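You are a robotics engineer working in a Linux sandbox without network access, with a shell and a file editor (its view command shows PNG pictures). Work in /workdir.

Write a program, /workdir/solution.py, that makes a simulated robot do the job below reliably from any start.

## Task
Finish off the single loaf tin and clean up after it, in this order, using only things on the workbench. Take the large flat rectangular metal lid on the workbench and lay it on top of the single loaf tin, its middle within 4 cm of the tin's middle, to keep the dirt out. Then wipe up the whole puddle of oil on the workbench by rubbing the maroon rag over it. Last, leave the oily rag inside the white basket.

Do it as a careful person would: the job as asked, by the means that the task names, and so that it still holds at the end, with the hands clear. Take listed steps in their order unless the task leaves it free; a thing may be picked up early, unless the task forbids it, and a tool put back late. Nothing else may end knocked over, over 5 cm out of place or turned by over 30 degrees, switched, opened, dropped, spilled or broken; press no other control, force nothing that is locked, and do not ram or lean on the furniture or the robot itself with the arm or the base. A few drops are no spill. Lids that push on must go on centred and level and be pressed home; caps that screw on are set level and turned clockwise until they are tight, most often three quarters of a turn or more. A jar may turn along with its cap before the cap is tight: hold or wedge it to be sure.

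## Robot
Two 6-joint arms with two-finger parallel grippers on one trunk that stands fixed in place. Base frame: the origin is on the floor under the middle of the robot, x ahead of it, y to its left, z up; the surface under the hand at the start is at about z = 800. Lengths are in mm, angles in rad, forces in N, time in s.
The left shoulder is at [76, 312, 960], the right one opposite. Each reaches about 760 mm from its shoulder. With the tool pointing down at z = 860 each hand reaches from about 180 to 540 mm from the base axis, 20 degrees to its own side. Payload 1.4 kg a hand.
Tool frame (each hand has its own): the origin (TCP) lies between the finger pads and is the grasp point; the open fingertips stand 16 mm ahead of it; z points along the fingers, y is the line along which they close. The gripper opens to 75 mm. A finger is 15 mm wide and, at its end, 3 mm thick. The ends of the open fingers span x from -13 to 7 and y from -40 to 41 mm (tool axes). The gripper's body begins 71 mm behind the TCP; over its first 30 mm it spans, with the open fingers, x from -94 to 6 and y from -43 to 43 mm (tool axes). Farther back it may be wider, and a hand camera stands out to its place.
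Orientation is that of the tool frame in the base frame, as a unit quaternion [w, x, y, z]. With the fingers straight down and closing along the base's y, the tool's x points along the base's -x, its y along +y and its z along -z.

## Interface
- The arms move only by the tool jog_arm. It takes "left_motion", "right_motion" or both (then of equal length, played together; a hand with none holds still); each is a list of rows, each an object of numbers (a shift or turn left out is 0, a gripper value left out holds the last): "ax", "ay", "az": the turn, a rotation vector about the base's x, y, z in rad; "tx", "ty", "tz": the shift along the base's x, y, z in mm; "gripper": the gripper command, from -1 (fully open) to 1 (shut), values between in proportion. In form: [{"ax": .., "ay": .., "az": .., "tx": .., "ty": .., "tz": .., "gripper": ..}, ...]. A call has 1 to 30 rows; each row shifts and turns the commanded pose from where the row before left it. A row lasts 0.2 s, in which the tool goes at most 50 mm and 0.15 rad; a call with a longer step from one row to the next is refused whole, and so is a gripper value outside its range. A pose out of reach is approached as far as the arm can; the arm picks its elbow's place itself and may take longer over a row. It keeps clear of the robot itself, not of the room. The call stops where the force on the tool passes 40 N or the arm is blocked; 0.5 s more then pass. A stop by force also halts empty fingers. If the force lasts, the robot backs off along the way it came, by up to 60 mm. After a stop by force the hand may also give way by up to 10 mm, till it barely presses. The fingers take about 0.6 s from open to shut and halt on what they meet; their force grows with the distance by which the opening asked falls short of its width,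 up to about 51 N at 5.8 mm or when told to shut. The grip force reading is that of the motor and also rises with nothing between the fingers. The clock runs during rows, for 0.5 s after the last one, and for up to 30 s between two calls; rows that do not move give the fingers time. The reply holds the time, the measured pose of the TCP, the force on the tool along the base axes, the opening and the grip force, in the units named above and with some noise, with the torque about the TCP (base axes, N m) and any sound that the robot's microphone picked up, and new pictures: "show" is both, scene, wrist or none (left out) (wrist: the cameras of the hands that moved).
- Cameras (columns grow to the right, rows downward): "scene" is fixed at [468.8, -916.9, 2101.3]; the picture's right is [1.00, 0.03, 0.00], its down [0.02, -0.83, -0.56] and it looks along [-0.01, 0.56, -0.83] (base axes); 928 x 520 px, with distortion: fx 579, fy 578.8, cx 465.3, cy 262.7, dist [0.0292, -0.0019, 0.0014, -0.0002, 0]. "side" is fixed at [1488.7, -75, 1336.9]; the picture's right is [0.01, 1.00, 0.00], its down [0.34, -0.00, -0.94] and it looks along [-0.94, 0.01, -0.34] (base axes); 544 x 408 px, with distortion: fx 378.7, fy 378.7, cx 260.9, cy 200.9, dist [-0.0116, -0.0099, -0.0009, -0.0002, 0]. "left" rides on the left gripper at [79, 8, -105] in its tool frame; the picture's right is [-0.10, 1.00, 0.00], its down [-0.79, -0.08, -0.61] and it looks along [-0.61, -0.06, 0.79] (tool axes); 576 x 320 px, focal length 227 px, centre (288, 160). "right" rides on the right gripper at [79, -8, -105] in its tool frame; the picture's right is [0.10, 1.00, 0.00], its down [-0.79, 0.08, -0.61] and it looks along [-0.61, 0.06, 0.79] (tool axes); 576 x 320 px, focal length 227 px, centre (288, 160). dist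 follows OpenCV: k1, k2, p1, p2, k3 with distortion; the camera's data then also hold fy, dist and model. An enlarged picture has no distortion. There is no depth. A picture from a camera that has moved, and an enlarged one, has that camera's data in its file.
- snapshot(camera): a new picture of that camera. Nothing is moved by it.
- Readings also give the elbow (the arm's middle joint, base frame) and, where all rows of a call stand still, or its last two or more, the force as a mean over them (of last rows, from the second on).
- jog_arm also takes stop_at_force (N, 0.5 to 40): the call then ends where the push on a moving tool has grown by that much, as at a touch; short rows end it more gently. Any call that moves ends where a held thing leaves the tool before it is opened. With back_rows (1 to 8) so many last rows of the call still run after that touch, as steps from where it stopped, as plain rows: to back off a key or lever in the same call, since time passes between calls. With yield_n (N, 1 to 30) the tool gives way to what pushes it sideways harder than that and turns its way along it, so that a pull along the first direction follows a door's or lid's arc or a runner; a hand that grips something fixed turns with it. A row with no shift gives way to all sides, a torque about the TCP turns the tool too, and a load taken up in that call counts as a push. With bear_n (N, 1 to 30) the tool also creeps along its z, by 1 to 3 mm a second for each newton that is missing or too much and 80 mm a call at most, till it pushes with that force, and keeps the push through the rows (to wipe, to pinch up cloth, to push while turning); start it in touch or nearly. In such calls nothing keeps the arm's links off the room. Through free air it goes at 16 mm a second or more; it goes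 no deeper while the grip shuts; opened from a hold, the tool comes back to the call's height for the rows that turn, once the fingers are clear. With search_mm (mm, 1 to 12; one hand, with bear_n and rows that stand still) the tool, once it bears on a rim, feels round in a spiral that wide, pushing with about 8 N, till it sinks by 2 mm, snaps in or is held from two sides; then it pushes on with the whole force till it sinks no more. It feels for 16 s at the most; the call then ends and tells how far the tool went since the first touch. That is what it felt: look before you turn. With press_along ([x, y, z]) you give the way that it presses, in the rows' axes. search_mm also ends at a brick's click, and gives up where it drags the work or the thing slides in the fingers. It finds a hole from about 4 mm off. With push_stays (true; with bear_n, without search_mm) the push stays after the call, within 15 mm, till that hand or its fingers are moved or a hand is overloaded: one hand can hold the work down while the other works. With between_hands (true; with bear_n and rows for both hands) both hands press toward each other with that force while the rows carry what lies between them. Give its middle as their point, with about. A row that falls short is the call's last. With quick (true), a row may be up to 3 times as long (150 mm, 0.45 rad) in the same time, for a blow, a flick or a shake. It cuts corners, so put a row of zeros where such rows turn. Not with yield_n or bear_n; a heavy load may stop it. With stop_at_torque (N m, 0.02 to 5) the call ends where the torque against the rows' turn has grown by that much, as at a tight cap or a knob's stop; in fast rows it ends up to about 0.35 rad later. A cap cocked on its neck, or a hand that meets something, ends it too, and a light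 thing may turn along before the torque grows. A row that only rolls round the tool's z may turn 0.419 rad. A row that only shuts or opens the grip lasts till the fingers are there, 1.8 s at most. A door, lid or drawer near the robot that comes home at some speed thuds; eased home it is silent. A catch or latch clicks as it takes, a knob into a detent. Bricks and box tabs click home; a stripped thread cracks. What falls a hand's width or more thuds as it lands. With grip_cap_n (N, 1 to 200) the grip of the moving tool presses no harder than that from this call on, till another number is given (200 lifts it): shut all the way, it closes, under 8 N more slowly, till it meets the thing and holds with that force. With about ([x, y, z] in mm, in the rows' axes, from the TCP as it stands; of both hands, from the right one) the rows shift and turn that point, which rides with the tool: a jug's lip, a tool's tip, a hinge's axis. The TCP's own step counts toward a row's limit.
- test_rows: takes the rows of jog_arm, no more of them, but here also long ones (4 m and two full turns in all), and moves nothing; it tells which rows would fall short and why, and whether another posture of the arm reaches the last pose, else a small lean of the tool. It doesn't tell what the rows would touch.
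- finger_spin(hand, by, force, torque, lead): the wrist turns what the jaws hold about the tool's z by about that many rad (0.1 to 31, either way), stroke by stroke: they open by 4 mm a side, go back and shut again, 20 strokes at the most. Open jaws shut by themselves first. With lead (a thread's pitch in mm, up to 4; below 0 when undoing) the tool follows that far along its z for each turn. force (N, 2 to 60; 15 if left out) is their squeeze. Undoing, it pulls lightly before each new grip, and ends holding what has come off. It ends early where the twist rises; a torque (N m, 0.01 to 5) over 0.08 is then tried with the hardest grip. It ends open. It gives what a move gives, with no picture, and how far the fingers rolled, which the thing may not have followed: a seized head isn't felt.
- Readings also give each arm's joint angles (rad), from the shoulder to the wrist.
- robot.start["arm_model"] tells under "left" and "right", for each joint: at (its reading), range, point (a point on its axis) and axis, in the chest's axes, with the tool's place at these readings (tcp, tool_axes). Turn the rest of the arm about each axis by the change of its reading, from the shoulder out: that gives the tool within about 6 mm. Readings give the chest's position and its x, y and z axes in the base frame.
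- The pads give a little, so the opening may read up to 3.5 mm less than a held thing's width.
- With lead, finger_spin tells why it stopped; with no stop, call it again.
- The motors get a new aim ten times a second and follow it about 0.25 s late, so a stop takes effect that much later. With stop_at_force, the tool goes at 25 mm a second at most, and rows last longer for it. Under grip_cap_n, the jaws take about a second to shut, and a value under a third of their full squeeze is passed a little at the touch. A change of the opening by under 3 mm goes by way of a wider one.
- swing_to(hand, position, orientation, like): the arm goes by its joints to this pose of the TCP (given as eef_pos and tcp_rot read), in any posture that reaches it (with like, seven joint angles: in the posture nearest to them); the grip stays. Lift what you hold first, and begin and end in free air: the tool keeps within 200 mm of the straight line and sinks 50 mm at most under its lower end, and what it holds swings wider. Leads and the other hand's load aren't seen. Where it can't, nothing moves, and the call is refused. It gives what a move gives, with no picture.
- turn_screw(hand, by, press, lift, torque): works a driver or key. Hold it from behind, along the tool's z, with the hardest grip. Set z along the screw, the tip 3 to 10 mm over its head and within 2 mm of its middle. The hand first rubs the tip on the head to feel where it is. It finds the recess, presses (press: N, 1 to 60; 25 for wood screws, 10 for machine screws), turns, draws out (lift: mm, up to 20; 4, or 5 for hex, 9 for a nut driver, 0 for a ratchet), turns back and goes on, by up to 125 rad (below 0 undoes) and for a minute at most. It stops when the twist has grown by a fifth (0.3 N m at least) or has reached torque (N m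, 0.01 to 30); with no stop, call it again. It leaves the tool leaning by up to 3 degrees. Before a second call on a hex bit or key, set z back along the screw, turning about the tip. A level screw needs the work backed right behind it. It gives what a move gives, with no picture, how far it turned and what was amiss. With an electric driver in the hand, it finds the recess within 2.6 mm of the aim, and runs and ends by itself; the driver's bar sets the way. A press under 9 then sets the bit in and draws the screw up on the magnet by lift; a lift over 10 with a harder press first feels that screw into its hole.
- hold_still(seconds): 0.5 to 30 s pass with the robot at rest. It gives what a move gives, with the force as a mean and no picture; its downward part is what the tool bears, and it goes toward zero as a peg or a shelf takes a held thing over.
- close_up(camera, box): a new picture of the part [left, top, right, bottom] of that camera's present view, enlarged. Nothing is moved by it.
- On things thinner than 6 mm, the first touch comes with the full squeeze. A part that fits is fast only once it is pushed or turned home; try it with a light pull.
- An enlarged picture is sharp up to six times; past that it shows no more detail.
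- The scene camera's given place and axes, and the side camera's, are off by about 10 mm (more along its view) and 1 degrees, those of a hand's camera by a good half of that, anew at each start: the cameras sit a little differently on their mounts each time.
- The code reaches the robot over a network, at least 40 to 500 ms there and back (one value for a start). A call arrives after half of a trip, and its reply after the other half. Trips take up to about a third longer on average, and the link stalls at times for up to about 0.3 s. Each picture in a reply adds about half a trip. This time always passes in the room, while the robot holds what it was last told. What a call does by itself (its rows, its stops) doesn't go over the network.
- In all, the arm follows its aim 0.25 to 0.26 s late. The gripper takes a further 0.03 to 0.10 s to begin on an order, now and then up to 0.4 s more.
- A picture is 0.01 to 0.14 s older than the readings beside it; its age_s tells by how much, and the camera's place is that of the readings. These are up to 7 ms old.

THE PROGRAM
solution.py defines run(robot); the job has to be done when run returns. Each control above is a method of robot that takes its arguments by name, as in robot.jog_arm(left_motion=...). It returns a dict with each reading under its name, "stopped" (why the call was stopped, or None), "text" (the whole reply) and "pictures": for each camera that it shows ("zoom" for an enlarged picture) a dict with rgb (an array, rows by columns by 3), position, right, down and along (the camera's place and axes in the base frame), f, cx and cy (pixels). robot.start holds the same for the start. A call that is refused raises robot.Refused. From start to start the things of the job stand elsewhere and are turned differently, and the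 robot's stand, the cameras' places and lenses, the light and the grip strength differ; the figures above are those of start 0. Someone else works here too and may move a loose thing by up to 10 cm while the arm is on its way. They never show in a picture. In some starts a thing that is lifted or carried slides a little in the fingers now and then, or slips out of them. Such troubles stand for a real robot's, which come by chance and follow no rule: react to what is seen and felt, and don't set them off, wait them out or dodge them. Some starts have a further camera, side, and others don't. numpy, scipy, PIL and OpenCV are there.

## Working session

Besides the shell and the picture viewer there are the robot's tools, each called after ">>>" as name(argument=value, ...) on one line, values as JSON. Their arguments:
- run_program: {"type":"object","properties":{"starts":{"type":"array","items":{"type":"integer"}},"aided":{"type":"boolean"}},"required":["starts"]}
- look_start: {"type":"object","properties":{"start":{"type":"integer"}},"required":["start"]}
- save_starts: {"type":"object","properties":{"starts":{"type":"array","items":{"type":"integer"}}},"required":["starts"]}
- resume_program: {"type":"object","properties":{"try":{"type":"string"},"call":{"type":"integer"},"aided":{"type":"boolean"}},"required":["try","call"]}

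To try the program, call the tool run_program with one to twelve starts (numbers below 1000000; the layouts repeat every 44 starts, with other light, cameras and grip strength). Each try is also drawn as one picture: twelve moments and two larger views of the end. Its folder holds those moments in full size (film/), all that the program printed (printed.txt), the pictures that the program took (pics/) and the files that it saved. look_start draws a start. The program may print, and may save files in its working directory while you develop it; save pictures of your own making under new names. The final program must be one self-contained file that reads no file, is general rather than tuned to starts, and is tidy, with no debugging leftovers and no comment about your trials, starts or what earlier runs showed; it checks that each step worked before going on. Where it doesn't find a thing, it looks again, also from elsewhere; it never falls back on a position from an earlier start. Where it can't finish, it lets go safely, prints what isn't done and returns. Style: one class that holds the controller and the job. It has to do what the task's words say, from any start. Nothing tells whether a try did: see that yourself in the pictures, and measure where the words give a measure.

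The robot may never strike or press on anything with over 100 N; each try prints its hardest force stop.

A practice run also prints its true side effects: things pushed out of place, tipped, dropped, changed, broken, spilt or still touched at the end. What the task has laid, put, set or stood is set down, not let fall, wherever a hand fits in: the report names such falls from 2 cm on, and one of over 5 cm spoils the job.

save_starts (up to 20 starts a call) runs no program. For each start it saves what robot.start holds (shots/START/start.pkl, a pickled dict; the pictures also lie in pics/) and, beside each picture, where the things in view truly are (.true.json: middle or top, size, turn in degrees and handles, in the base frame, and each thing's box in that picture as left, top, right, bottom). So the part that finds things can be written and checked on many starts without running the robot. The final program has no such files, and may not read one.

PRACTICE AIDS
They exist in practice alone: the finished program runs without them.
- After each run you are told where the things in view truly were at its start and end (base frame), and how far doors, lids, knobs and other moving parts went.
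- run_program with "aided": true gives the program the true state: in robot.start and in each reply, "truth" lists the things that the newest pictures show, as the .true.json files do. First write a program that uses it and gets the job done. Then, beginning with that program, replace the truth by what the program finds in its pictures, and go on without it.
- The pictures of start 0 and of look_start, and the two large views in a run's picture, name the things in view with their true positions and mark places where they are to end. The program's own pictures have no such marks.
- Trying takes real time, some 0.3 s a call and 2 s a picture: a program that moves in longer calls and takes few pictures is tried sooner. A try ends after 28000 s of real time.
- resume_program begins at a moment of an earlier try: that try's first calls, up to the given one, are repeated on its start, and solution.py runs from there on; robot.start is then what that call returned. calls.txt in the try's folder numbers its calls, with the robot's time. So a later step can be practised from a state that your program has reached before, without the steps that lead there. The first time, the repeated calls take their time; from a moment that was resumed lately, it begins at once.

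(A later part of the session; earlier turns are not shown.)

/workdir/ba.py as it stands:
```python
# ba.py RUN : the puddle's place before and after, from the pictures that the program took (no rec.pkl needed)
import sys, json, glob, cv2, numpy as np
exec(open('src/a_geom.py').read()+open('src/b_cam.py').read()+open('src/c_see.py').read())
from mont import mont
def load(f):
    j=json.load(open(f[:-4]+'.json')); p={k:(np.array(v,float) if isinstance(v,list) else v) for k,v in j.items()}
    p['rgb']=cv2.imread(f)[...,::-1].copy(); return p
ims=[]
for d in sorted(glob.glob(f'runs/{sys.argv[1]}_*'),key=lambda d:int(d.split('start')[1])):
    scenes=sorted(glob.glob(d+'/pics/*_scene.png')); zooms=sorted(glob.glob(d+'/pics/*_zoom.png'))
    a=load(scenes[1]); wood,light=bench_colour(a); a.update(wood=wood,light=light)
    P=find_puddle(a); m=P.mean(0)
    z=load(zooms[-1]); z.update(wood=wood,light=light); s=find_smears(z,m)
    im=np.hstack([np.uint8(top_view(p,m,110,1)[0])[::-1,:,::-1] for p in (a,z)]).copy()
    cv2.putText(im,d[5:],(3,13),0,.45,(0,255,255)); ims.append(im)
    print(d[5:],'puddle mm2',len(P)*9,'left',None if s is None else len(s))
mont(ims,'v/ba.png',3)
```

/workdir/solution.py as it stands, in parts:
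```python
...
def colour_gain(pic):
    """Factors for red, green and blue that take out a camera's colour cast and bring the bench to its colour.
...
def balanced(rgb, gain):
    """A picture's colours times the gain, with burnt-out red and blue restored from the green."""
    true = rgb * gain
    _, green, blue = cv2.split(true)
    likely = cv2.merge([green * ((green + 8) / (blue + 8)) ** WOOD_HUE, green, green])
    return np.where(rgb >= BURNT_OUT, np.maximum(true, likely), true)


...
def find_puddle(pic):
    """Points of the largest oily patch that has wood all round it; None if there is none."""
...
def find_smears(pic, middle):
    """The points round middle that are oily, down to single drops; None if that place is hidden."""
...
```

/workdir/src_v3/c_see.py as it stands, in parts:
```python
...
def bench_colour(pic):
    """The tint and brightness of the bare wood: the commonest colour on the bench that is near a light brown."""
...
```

>>> run_program(starts=[79,85,744226,468269,981362,166360,662958,23069,112436,315805,447815,273647])

```text
start 79: the simulator could not run this start; take another

start 85: the simulator could not run this start; take another

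start 744226: the program ran to its end; ended at 200 s after 129 calls; force stops 0; side effects: none; picture: runs/035_start744226/film.png
truly, at the start (base frame, mm): large tin lid middle [650.0, 366.0, 885.0], turned 0.0 degrees; large loaf tin middle [713.0, -120.0, 855.0], turned -90.0 degrees; maroon rag middle [713.0, 100.0, 808.0], its own corners [[589.0, 197.0, 800.0], [606.0, -28.0, 803.0], [818.0, 52.0, 800.0], [824.0, 214.0, 802.0]], 77% lying open; white basket middle [634.0, -390.0, 850.0], turned -178.0 degrees; 21 cm round tin middle [650.0, 370.0, 840.0], turned -90.0 degrees; striped drying cloth middle [450.0, 951.0, 801.0], its own corners [[330.0, 1083.0, 801.0], [316.0, 835.0, 803.0], [570.0, 821.0, 801.0], [581.0, 1070.0, 803.0]], 97% lying open
truly, at the end (base frame, mm): large tin lid middle [706.0, -119.0, 907.0], turned -90.0 degrees; large loaf tin middle [712.0, -120.0, 855.0], turned -90.0 degrees; maroon rag middle [642.0, -393.0, 824.0], its own corners [[601.0, -374.0, 807.0], [622.0, -374.0, 804.0], [585.0, -392.0, 804.0], [681.0, -367.0, 804.0]], 18% lying open; white basket middle [634.0, -390.0, 850.0], turned -177.0 degrees
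truly, parts that move: spray bottle trigger turns from 0 (shut) to 20 (open) degrees: -0 at the start, -0 to -0 on the way, -0 at the end; kitchen scale tare button slides from 0 (shut) to 2 (open) mm: -0 at the start, -0 to -0 on the way, -0 at the end
Done: the lid is on the loaf tin, the oil is wiped up, and the rag is in the basket.

start 468269: the program ran to its end; ended at 274 s after 141 calls; force stops 0; side effects: none; picture: runs/035_start468269/film.png
truly, at the start (base frame, mm): large tin lid middle [650.0, 366.0, 885.0], turned 0.0 degrees; large loaf tin middle [492.0, -120.0, 855.0], turned -90.0 degrees; maroon rag middle [713.0, 100.0, 808.0], its own corners [[589.0, 197.0, 800.0], [606.0, -28.0, 803.0], [818.0, 52.0, 800.0], [824.0, 214.0, 802.0]], 77% lying open; white basket middle [528.0, -394.0, 850.0], turned 172.0 degrees; 21 cm round tin middle [650.0, 370.0, 840.0], turned -90.0 degrees; striped drying cloth middle [450.0, 951.0, 801.0], its own corners [[330.0, 1083.0, 801.0], [316.0, 835.0, 803.0], [570.0, 821.0, 801.0], [581.0, 1070.0, 803.0]], 97% lying open
truly, at the end (base frame, mm): large tin lid middle [485.0, -119.0, 907.0], turned -90.0 degrees; large loaf tin middle [491.0, -120.0, 855.0], turned -90.0 degrees; maroon rag middle [518.0, -394.0, 830.0], its own corners [[513.0, -329.0, 804.0], [509.0, -367.0, 818.0], [489.0, -354.0, 804.0], [560.0, -394.0, 804.0]], 15% lying open; white basket middle [528.0, -394.0, 850.0], turned 172.0 degrees
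truly, parts that move: spray bottle trigger turns from 0 (shut) to 20 (open) degrees: -0 at the start, -0 to -0 on the way, -0 at the end
Done: the lid is on the loaf tin, the oil is wiped up, and the rag is in the basket.

start 981362: the program ran to its end; ended at 231 s after 140 calls; force stops 0; side effects: none; picture: runs/035_start981362/film.png
truly, at the start (base frame, mm): large tin lid middle [700.0, 366.0, 885.0], turned 0.0 degrees; large loaf tin middle [582.0, -120.0, 855.0], turned -90.0 degrees; maroon rag middle [763.0, 100.0, 808.0], its own corners [[639.0, 197.0, 800.0], [656.0, -28.0, 803.0], [868.0, 52.0, 800.0], [874.0, 214.0, 802.0]], 77% lying open; white basket middle [494.0, -365.0, 850.0], turned 180.0 degrees; 21 cm round tin middle [700.0, 370.0, 840.0], turned -90.0 degrees
truly, at the end (base frame, mm): large tin lid middle [575.0, -118.0, 907.0], turned -90.0 degrees; large loaf tin middle [582.0, -120.0, 855.0], turned -90.0 degrees; maroon rag middle [473.0, -357.0, 825.0], its own corners [[476.0, -292.0, 810.0], [474.0, -319.0, 810.0], [383.0, -345.0, 827.0], [498.0, -377.0, 804.0]], 19% lying open; white basket middle [494.0, -365.0, 850.0], turned 180.0 degrees
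truly, parts that move: spray bottle trigger turns from 0 (shut) to 20 (open) degrees: -0 at the start, -0 to -0 on the way, -0 at the end
Done: the lid is on the loaf tin, the oil is wiped up, and the rag is in the basket.

start 166360: the program ran to its end; ended at 211 s after 132 calls; force stops 0; side effects: none; picture: runs/035_start166360/film.png
truly, at the start (base frame, mm): large tin lid middle [650.0, 366.0, 885.0], turned 0.0 degrees; large loaf tin middle [666.0, -115.0, 855.0], turned 90.0 degrees; maroon rag middle [713.0, 100.0, 808.0], its own corners [[589.0, 197.0, 800.0], [606.0, -28.0, 803.0], [818.0, 52.0, 800.0], [824.0, 214.0, 802.0]], 77% lying open; white basket middle [608.0, -395.0, 850.0], turned -84.0 degrees; 21 cm round tin middle [650.0, 370.0, 840.0], turned -90.0 degrees; striped drying cloth middle [450.0, 951.0, 801.0], its own corners [[330.0, 1083.0, 801.0], [316.0, 835.0, 803.0], [570.0, 821.0, 801.0], [581.0, 1070.0, 803.0]], 97% lying open
truly, at the end (base frame, mm): large tin lid middle [658.0, -113.0, 907.0], turned -89.0 degrees; large loaf tin middle [664.0, -115.0, 855.0], turned 91.0 degrees; maroon rag middle [601.0, -398.0, 826.0], its own corners [[683.0, -407.0, 822.0], [588.0, -338.0, 818.0], [622.0, -384.0, 804.0], [627.0, -390.0, 820.0]], 20% lying open; white basket middle [608.0, -395.0, 850.0], turned -84.0 degrees
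truly, parts that move: spray bottle trigger turns from 0 (shut) to 20 (open) degrees: -0 at the start, -0 to -0 on the way, -0 at the end; kitchen scale tare button slides from 0 (shut) to 2 (open) mm: -0 at the start, -0 to -0 on the way, -0 at the end
Done: the lid is on the loaf tin, the oil is wiped up, and the rag is in the basket.

start 662958: the program ran to its end; ended at 208 s after 136 calls; force stops 0; side effects: none; picture: runs/035_start662958/film.png
truly, at the start (base frame, mm): large tin lid middle [650.0, 366.0, 885.0], turned 0.0 degrees; large loaf tin middle [713.0, -120.0, 855.0], turned -90.0 degrees; maroon rag middle [713.0, 100.0, 808.0], its own corners [[589.0, 197.0, 800.0], [606.0, -28.0, 803.0], [818.0, 52.0, 800.0], [824.0, 214.0, 802.0]], 77% lying open; white basket middle [634.0, -390.0, 850.0], turned -178.0 degrees; 21 cm round tin middle [650.0, 370.0, 840.0], turned -90.0 degrees; striped drying cloth middle [450.0, 951.0, 801.0], its own corners [[330.0, 1083.0, 801.0], [316.0, 835.0, 803.0], [570.0, 821.0, 801.0], [581.0, 1070.0, 803.0]], 97% lying open
truly, at the end (base frame, mm): large tin lid middle [706.0, -119.0, 907.0], turned -90.0 degrees; large loaf tin middle [712.0, -120.0, 855.0], turned -90.0 degrees; maroon rag middle [628.0, -391.0, 826.0], its own corners [[625.0, -339.0, 804.0], [631.0, -377.0, 804.0], [634.0, -420.0, 804.0], [663.0, -366.0, 809.0]], 17% lying open; white basket middle [634.0, -390.0, 850.0], turned -178.0 degrees
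truly, parts that move: spray bottle trigger turns from 0 (shut) to 20 (open) degrees: -0 at the start, -0 to -0 on the way, -0 at the end; kitchen scale tare button slides from 0 (shut) to 2 (open) mm: -0 at the start, -0 to -0 on the way, -0 at the end
Done: the lid is on the loaf tin, the oil is wiped up, and the rag is in the basket.

start 23069: the program ran to its end; ended at 246 s after 137 calls; force stops 0; side effects: none; picture: runs/035_start23069/film.png
truly, at the start (base frame, mm): large tin lid middle [650.0, 316.0, 885.0], turned 0.0 degrees; large loaf tin middle [664.0, -153.0, 855.0], turned 91.0 degrees; maroon rag middle [713.0, 50.0, 808.0], its own corners [[589.0, 147.0, 800.0], [606.0, -78.0, 803.0], [818.0, 2.0, 800.0], [824.0, 164.0, 802.0]], 77% lying open; white basket middle [659.0, -445.0, 850.0], turned 172.0 degrees; 21 cm round tin middle [650.0, 320.0, 840.0], turned -90.0 degrees
truly, at the end (base frame, mm): large tin lid middle [656.0, -152.0, 907.0], turned -89.0 degrees; large loaf tin middle [663.0, -153.0, 855.0], turned 91.0 degrees; maroon rag middle [680.0, -434.0, 826.0], its own corners [[658.0, -382.0, 857.0], [655.0, -392.0, 812.0], [641.0, -446.0, 805.0], [724.0, -394.0, 813.0]], 18% lying open; white basket middle [659.0, -445.0, 850.0], turned 172.0 degrees
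truly, parts that move: spray bottle trigger turns from 0 (shut) to 20 (open) degrees: -0 at the start, -0 to -0 on the way, -0 at the end; kitchen scale tare button slides from 0 (shut) to 2 (open) mm: -0 at the start, -0 to -0 on the way, -0 at the end
Done: the lid is on the loaf tin, the oil is wiped up, and the rag is in the basket.

start 112436: the program ran to its end; ended at 225 s after 127 calls; force stops 0; side effects: none; picture: runs/035_start112436/film.png
truly, at the start (base frame, mm): large tin lid middle [550.0, 366.0, 885.0], turned 0.0 degrees; large loaf tin middle [546.0, -120.0, 855.0], turned -90.0 degrees; maroon rag middle [613.0, 100.0, 808.0], its own corners [[489.0, 197.0, 800.0], [506.0, -28.0, 803.0], [718.0, 52.0, 800.0], [724.0, 214.0, 802.0]], 77% lying open; white basket middle [544.0, -387.0, 850.0], turned 0.0 degrees; 21 cm round tin middle [550.0, 370.0, 840.0], turned -90.0 degrees; striped drying cloth middle [350.0, 951.0, 801.0], its own corners [[230.0, 1083.0, 801.0], [216.0, 835.0, 803.0], [470.0, 821.0, 801.0], [481.0, 1070.0, 803.0]], 97% lying open; kitchen scale tare button middle [804.0, -425.0, 819.0], slid to -0.0 (shut 0.0, open 2.0)
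truly, at the end (base frame, mm): large tin lid middle [539.0, -119.0, 907.0], turned -90.0 degrees; large loaf tin middle [545.0, -120.0, 855.0], turned -90.0 degrees; maroon rag middle [517.0, -387.0, 825.0], its own corners [[497.0, -361.0, 804.0], [484.0, -363.0, 807.0], [539.0, -403.0, 804.0], [569.0, -364.0, 804.0]], 22% lying open; white basket middle [544.0, -387.0, 850.0], turned 0.0 degrees
truly, parts that move: kitchen scale tare button slides from 0 (shut) to 2 (open) mm: -0 at the start, -0 to -0 on the way, -0 at the end; spray bottle trigger turns from 0 (shut) to 20 (open) degrees: -0 at the start, -0 to -0 on the way, -0 at the end
Done: the lid is on the loaf tin, the oil is wiped up, and the rag is in the basket.

start 315805: the program ran to its end; ended at 229 s after 133 calls; force stops 0; side effects: none; picture: runs/035_start315805/film.png
truly, at the start (base frame, mm): large tin lid middle [600.0, 366.0, 885.0], turned 0.0 degrees; large loaf tin middle [624.0, -120.0, 855.0], turned -90.0 degrees; maroon rag middle [663.0, 100.0, 808.0], its own corners [[539.0, 197.0, 800.0], [556.0, -28.0, 803.0], [768.0, 52.0, 800.0], [774.0, 214.0, 802.0]], 77% lying open; white basket middle [615.0, -389.0, 850.0], turned -85.0 degrees; 21 cm round tin middle [600.0, 370.0, 840.0], turned -90.0 degrees; striped drying cloth middle [400.0, 951.0, 801.0], its own corners [[280.0, 1083.0, 801.0], [266.0, 835.0, 803.0], [520.0, 821.0, 801.0], [531.0, 1070.0, 803.0]], 97% lying open
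truly, at the end (base frame, mm): large tin lid middle [617.0, -119.0, 907.0], turned -90.0 degrees; large loaf tin middle [623.0, -120.0, 855.0], turned -90.0 degrees; maroon rag middle [628.0, -386.0, 826.0], its own corners [[615.0, -336.0, 810.0], [581.0, -374.0, 807.0], [640.0, -437.0, 804.0], [663.0, -405.0, 804.0]], 17% lying open; white basket middle [615.0, -389.0, 850.0], turned -85.0 degrees
truly, parts that move: spray bottle trigger turns from 0 (shut) to 20 (open) degrees: -0 at the start, -0 to -0 on the way, -0 at the end; kitchen scale tare button slides from 0 (shut) to 2 (open) mm: -0 at the start, -0 to -0 on the way, -0 at the end
Done: the lid is on the loaf tin, the oil is wiped up, and the rag is in the basket.

start 447815: the program ran to its end; ended at 252 s after 128 calls; force stops 0; side effects: none; picture: runs/035_start447815/film.png
truly, at the start (base frame, mm): large tin lid middle [650.0, 316.0, 885.0], turned 0.0 degrees; large loaf tin middle [693.0, -160.0, 855.0], turned 93.0 degrees; maroon rag middle [713.0, 50.0, 808.0], its own corners [[589.0, 147.0, 800.0], [606.0, -78.0, 803.0], [818.0, 2.0, 800.0], [824.0, 164.0, 802.0]], 77% lying open; white basket middle [659.0, -440.0, 850.0], turned -89.0 degrees; 21 cm round tin middle [650.0, 320.0, 840.0], turned -90.0 degrees
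truly, at the end (base frame, mm): large tin lid middle [687.0, -160.0, 907.0], turned -87.0 degrees; large loaf tin middle [694.0, -160.0, 855.0], turned 93.0 degrees; maroon rag middle [661.0, -430.0, 828.0], its own corners [[785.0, -382.0, 804.0], [669.0, -434.0, 825.0], [628.0, -462.0, 804.0], [671.0, -467.0, 804.0]], 19% lying open; white basket middle [659.0, -440.0, 850.0], turned -89.0 degrees
truly, parts that move: spray bottle trigger turns from 0 (shut) to 20 (open) degrees: -0 at the start, -0 to -0 on the way, -0 at the end; kitchen scale tare button slides from 0 (shut) to 2 (open) mm: -0 at the start, -0 to -0 on the way, -0 at the end
Done: the lid is on the loaf tin, the oil is wiped up, and the rag is in the basket.

start 273647: the program ran to its end; ended at 196 s after 127 calls; force stops 0; side effects: none; picture: runs/035_start273647/film.png
truly, at the start (base frame, mm): large tin lid middle [650.0, 366.0, 885.0], turned 0.0 degrees; large loaf tin middle [685.0, -107.0, 855.0], turned 92.0 degrees; maroon rag middle [713.0, 100.0, 808.0], its own corners [[589.0, 197.0, 800.0], [606.0, -28.0, 803.0], [818.0, 52.0, 800.0], [824.0, 214.0, 802.0]], 77% lying open; white basket middle [497.0, -388.0, 850.0], turned -85.0 degrees; 21 cm round tin middle [650.0, 370.0, 840.0], turned -90.0 degrees
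truly, at the end (base frame, mm): large tin lid middle [679.0, -106.0, 907.0], turned -88.0 degrees; large loaf tin middle [686.0, -107.0, 855.0], turned 92.0 degrees; maroon rag middle [498.0, -388.0, 819.0], its own corners [[604.0, -394.0, 804.0], [501.0, -328.0, 804.0], [530.0, -392.0, 804.0], [501.0, -346.0, 816.0]], 22% lying open; white basket middle [497.0, -388.0, 850.0], turned -85.0 degrees
truly, parts that move: spray bottle trigger turns from 0 (shut) to 20 (open) degrees: -0 at the start, -0 to -0 on the way, -0 at the end; kitchen scale tare button slides from 0 (shut) to 2 (open) mm: -0 at the start, -0 to -0 on the way, -0 at the end
Done: the lid is on the loaf tin, the oil is wiped up, and the rag is in the basket.
```

```bash
cd /workdir && python3 - <<'EOF'
s=open('ba.py').read()
s=s.replace("wood,light=bench_colour(a); a.update(wood=wood,light=light)","g=colour_gain(a); B=lambda p:dict(p,rgb=balanced(p['rgb'],g))").replace("find_puddle(a)","find_puddle(B(a))").replace(" z.update(wood=wood,light=light); s=find_smears(z,m)"," s=find_smears(B(z),m)")
s=s.replace("sorted(glob.glob(f'runs/{sys.argv[1]}_*'),key=lambda d:int(d.split('start')[1]))","[d for r in sys.argv[1:] for d in sorted(glob.glob(f'runs/{r}_*')) if 'Done:' in open(d+'/printed.txt').read()]").replace("'v/ba.png',3","'v/ba.png',4")
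open('ba.py','w').write(s)
EOF
python3 ba.py 035 028; cmp solution.py runs/035_start273647/solution.py && echo same file
```

```text
035_start112436 puddle mm2 3789 left 0
035_start166360 puddle mm2 3852 left 0
035_start23069 puddle mm2 3627 left 0
035_start273647 puddle mm2 3645 left 0
035_start315805 puddle mm2 4473 left 0
035_start447815 puddle mm2 4185 left 0
035_start468269 puddle mm2 3789 left 0
035_start662958 puddle mm2 3681 left 0
035_start744226 puddle mm2 3897 left 0
035_start981362 puddle mm2 3663 left 0
028_start33 puddle mm2 3870 left 0
028_start34 puddle mm2 3870 left 0
028_start36 puddle mm2 3708 left 0
028_start37 puddle mm2 3753 left 0
028_start38 puddle mm2 3960 left 0
028_start39 puddle mm2 3843 left 0
028_start42 puddle mm2 3636 left 0
028_start43 puddle mm2 3627 left 0
same file
```

View /workdir/v/ba.png

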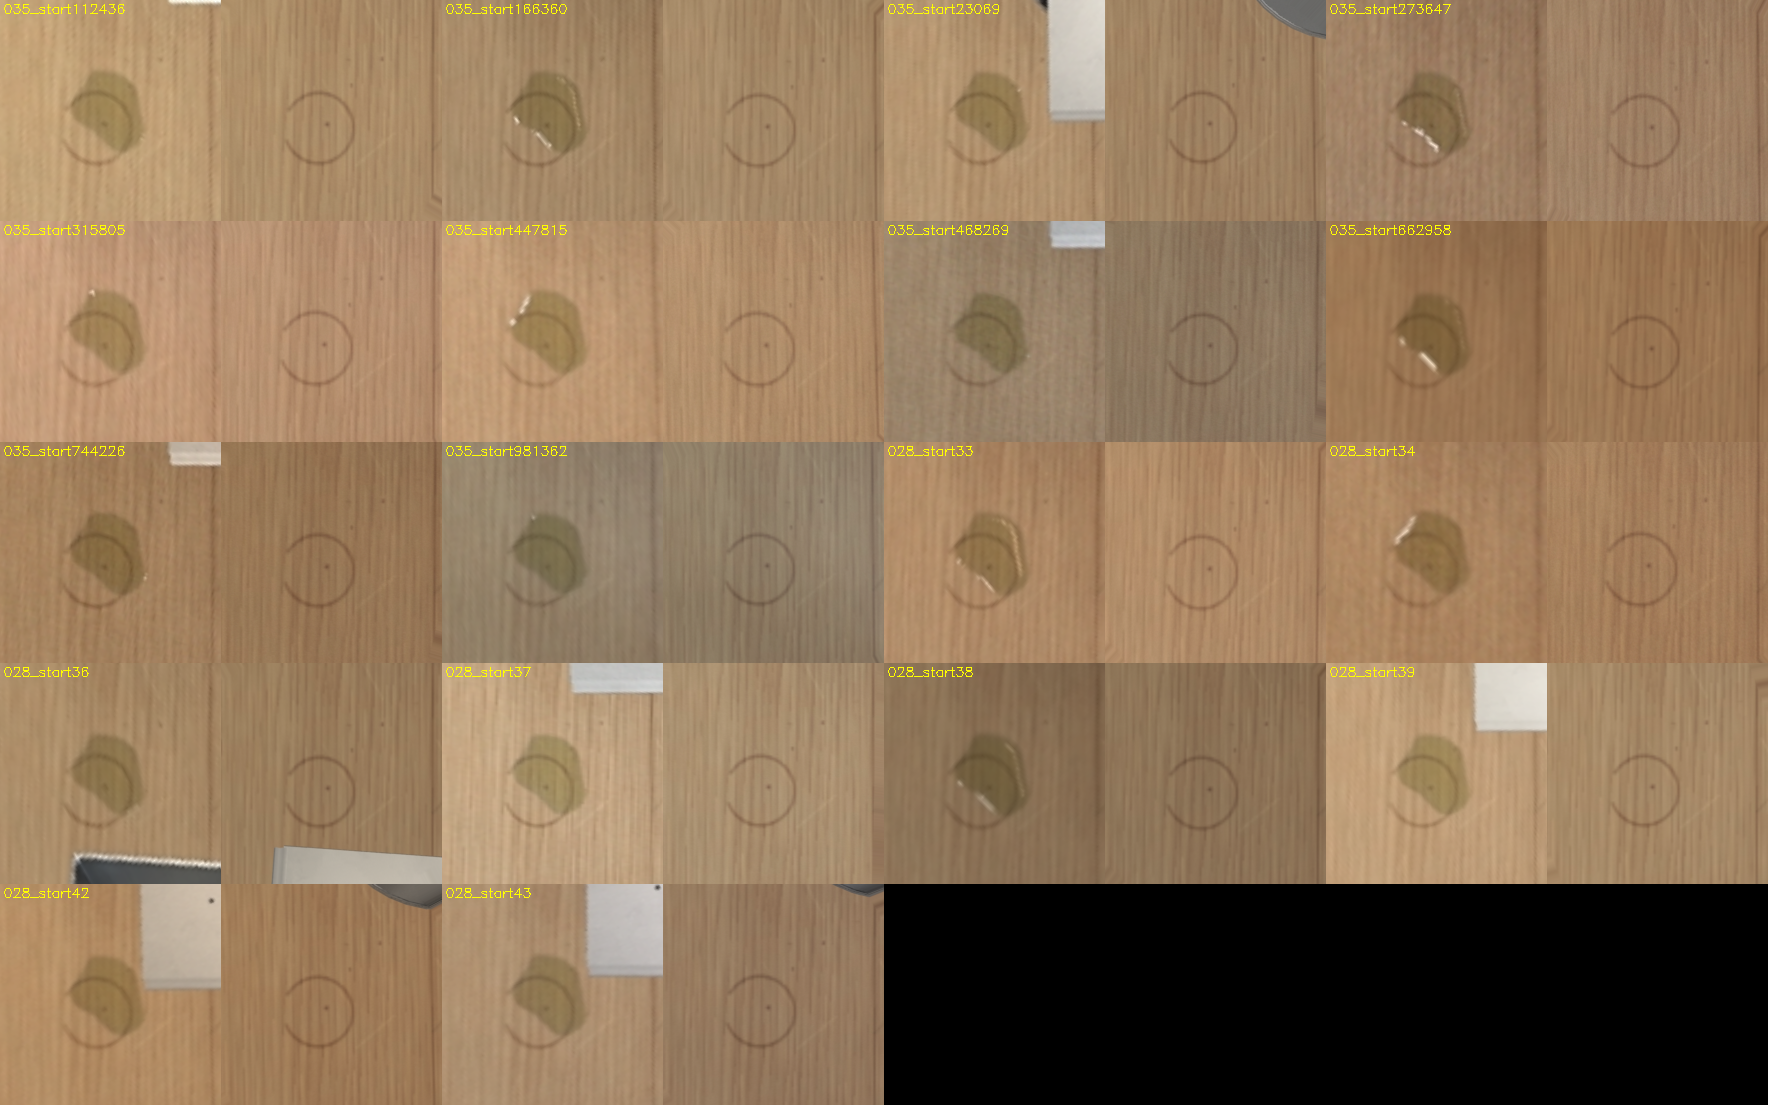

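View /workdir/runs/035_start468269/film.png

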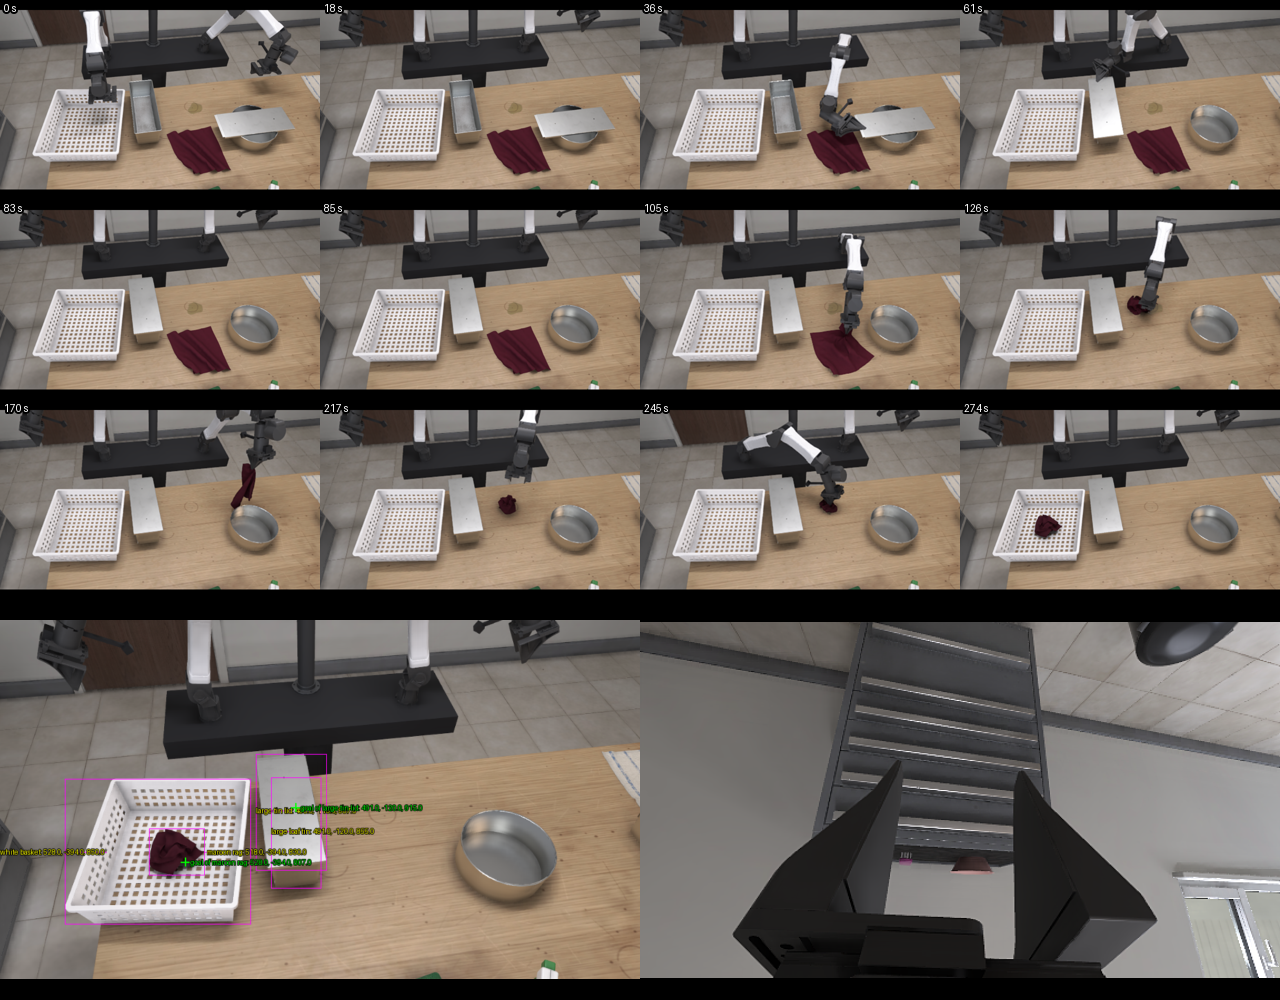

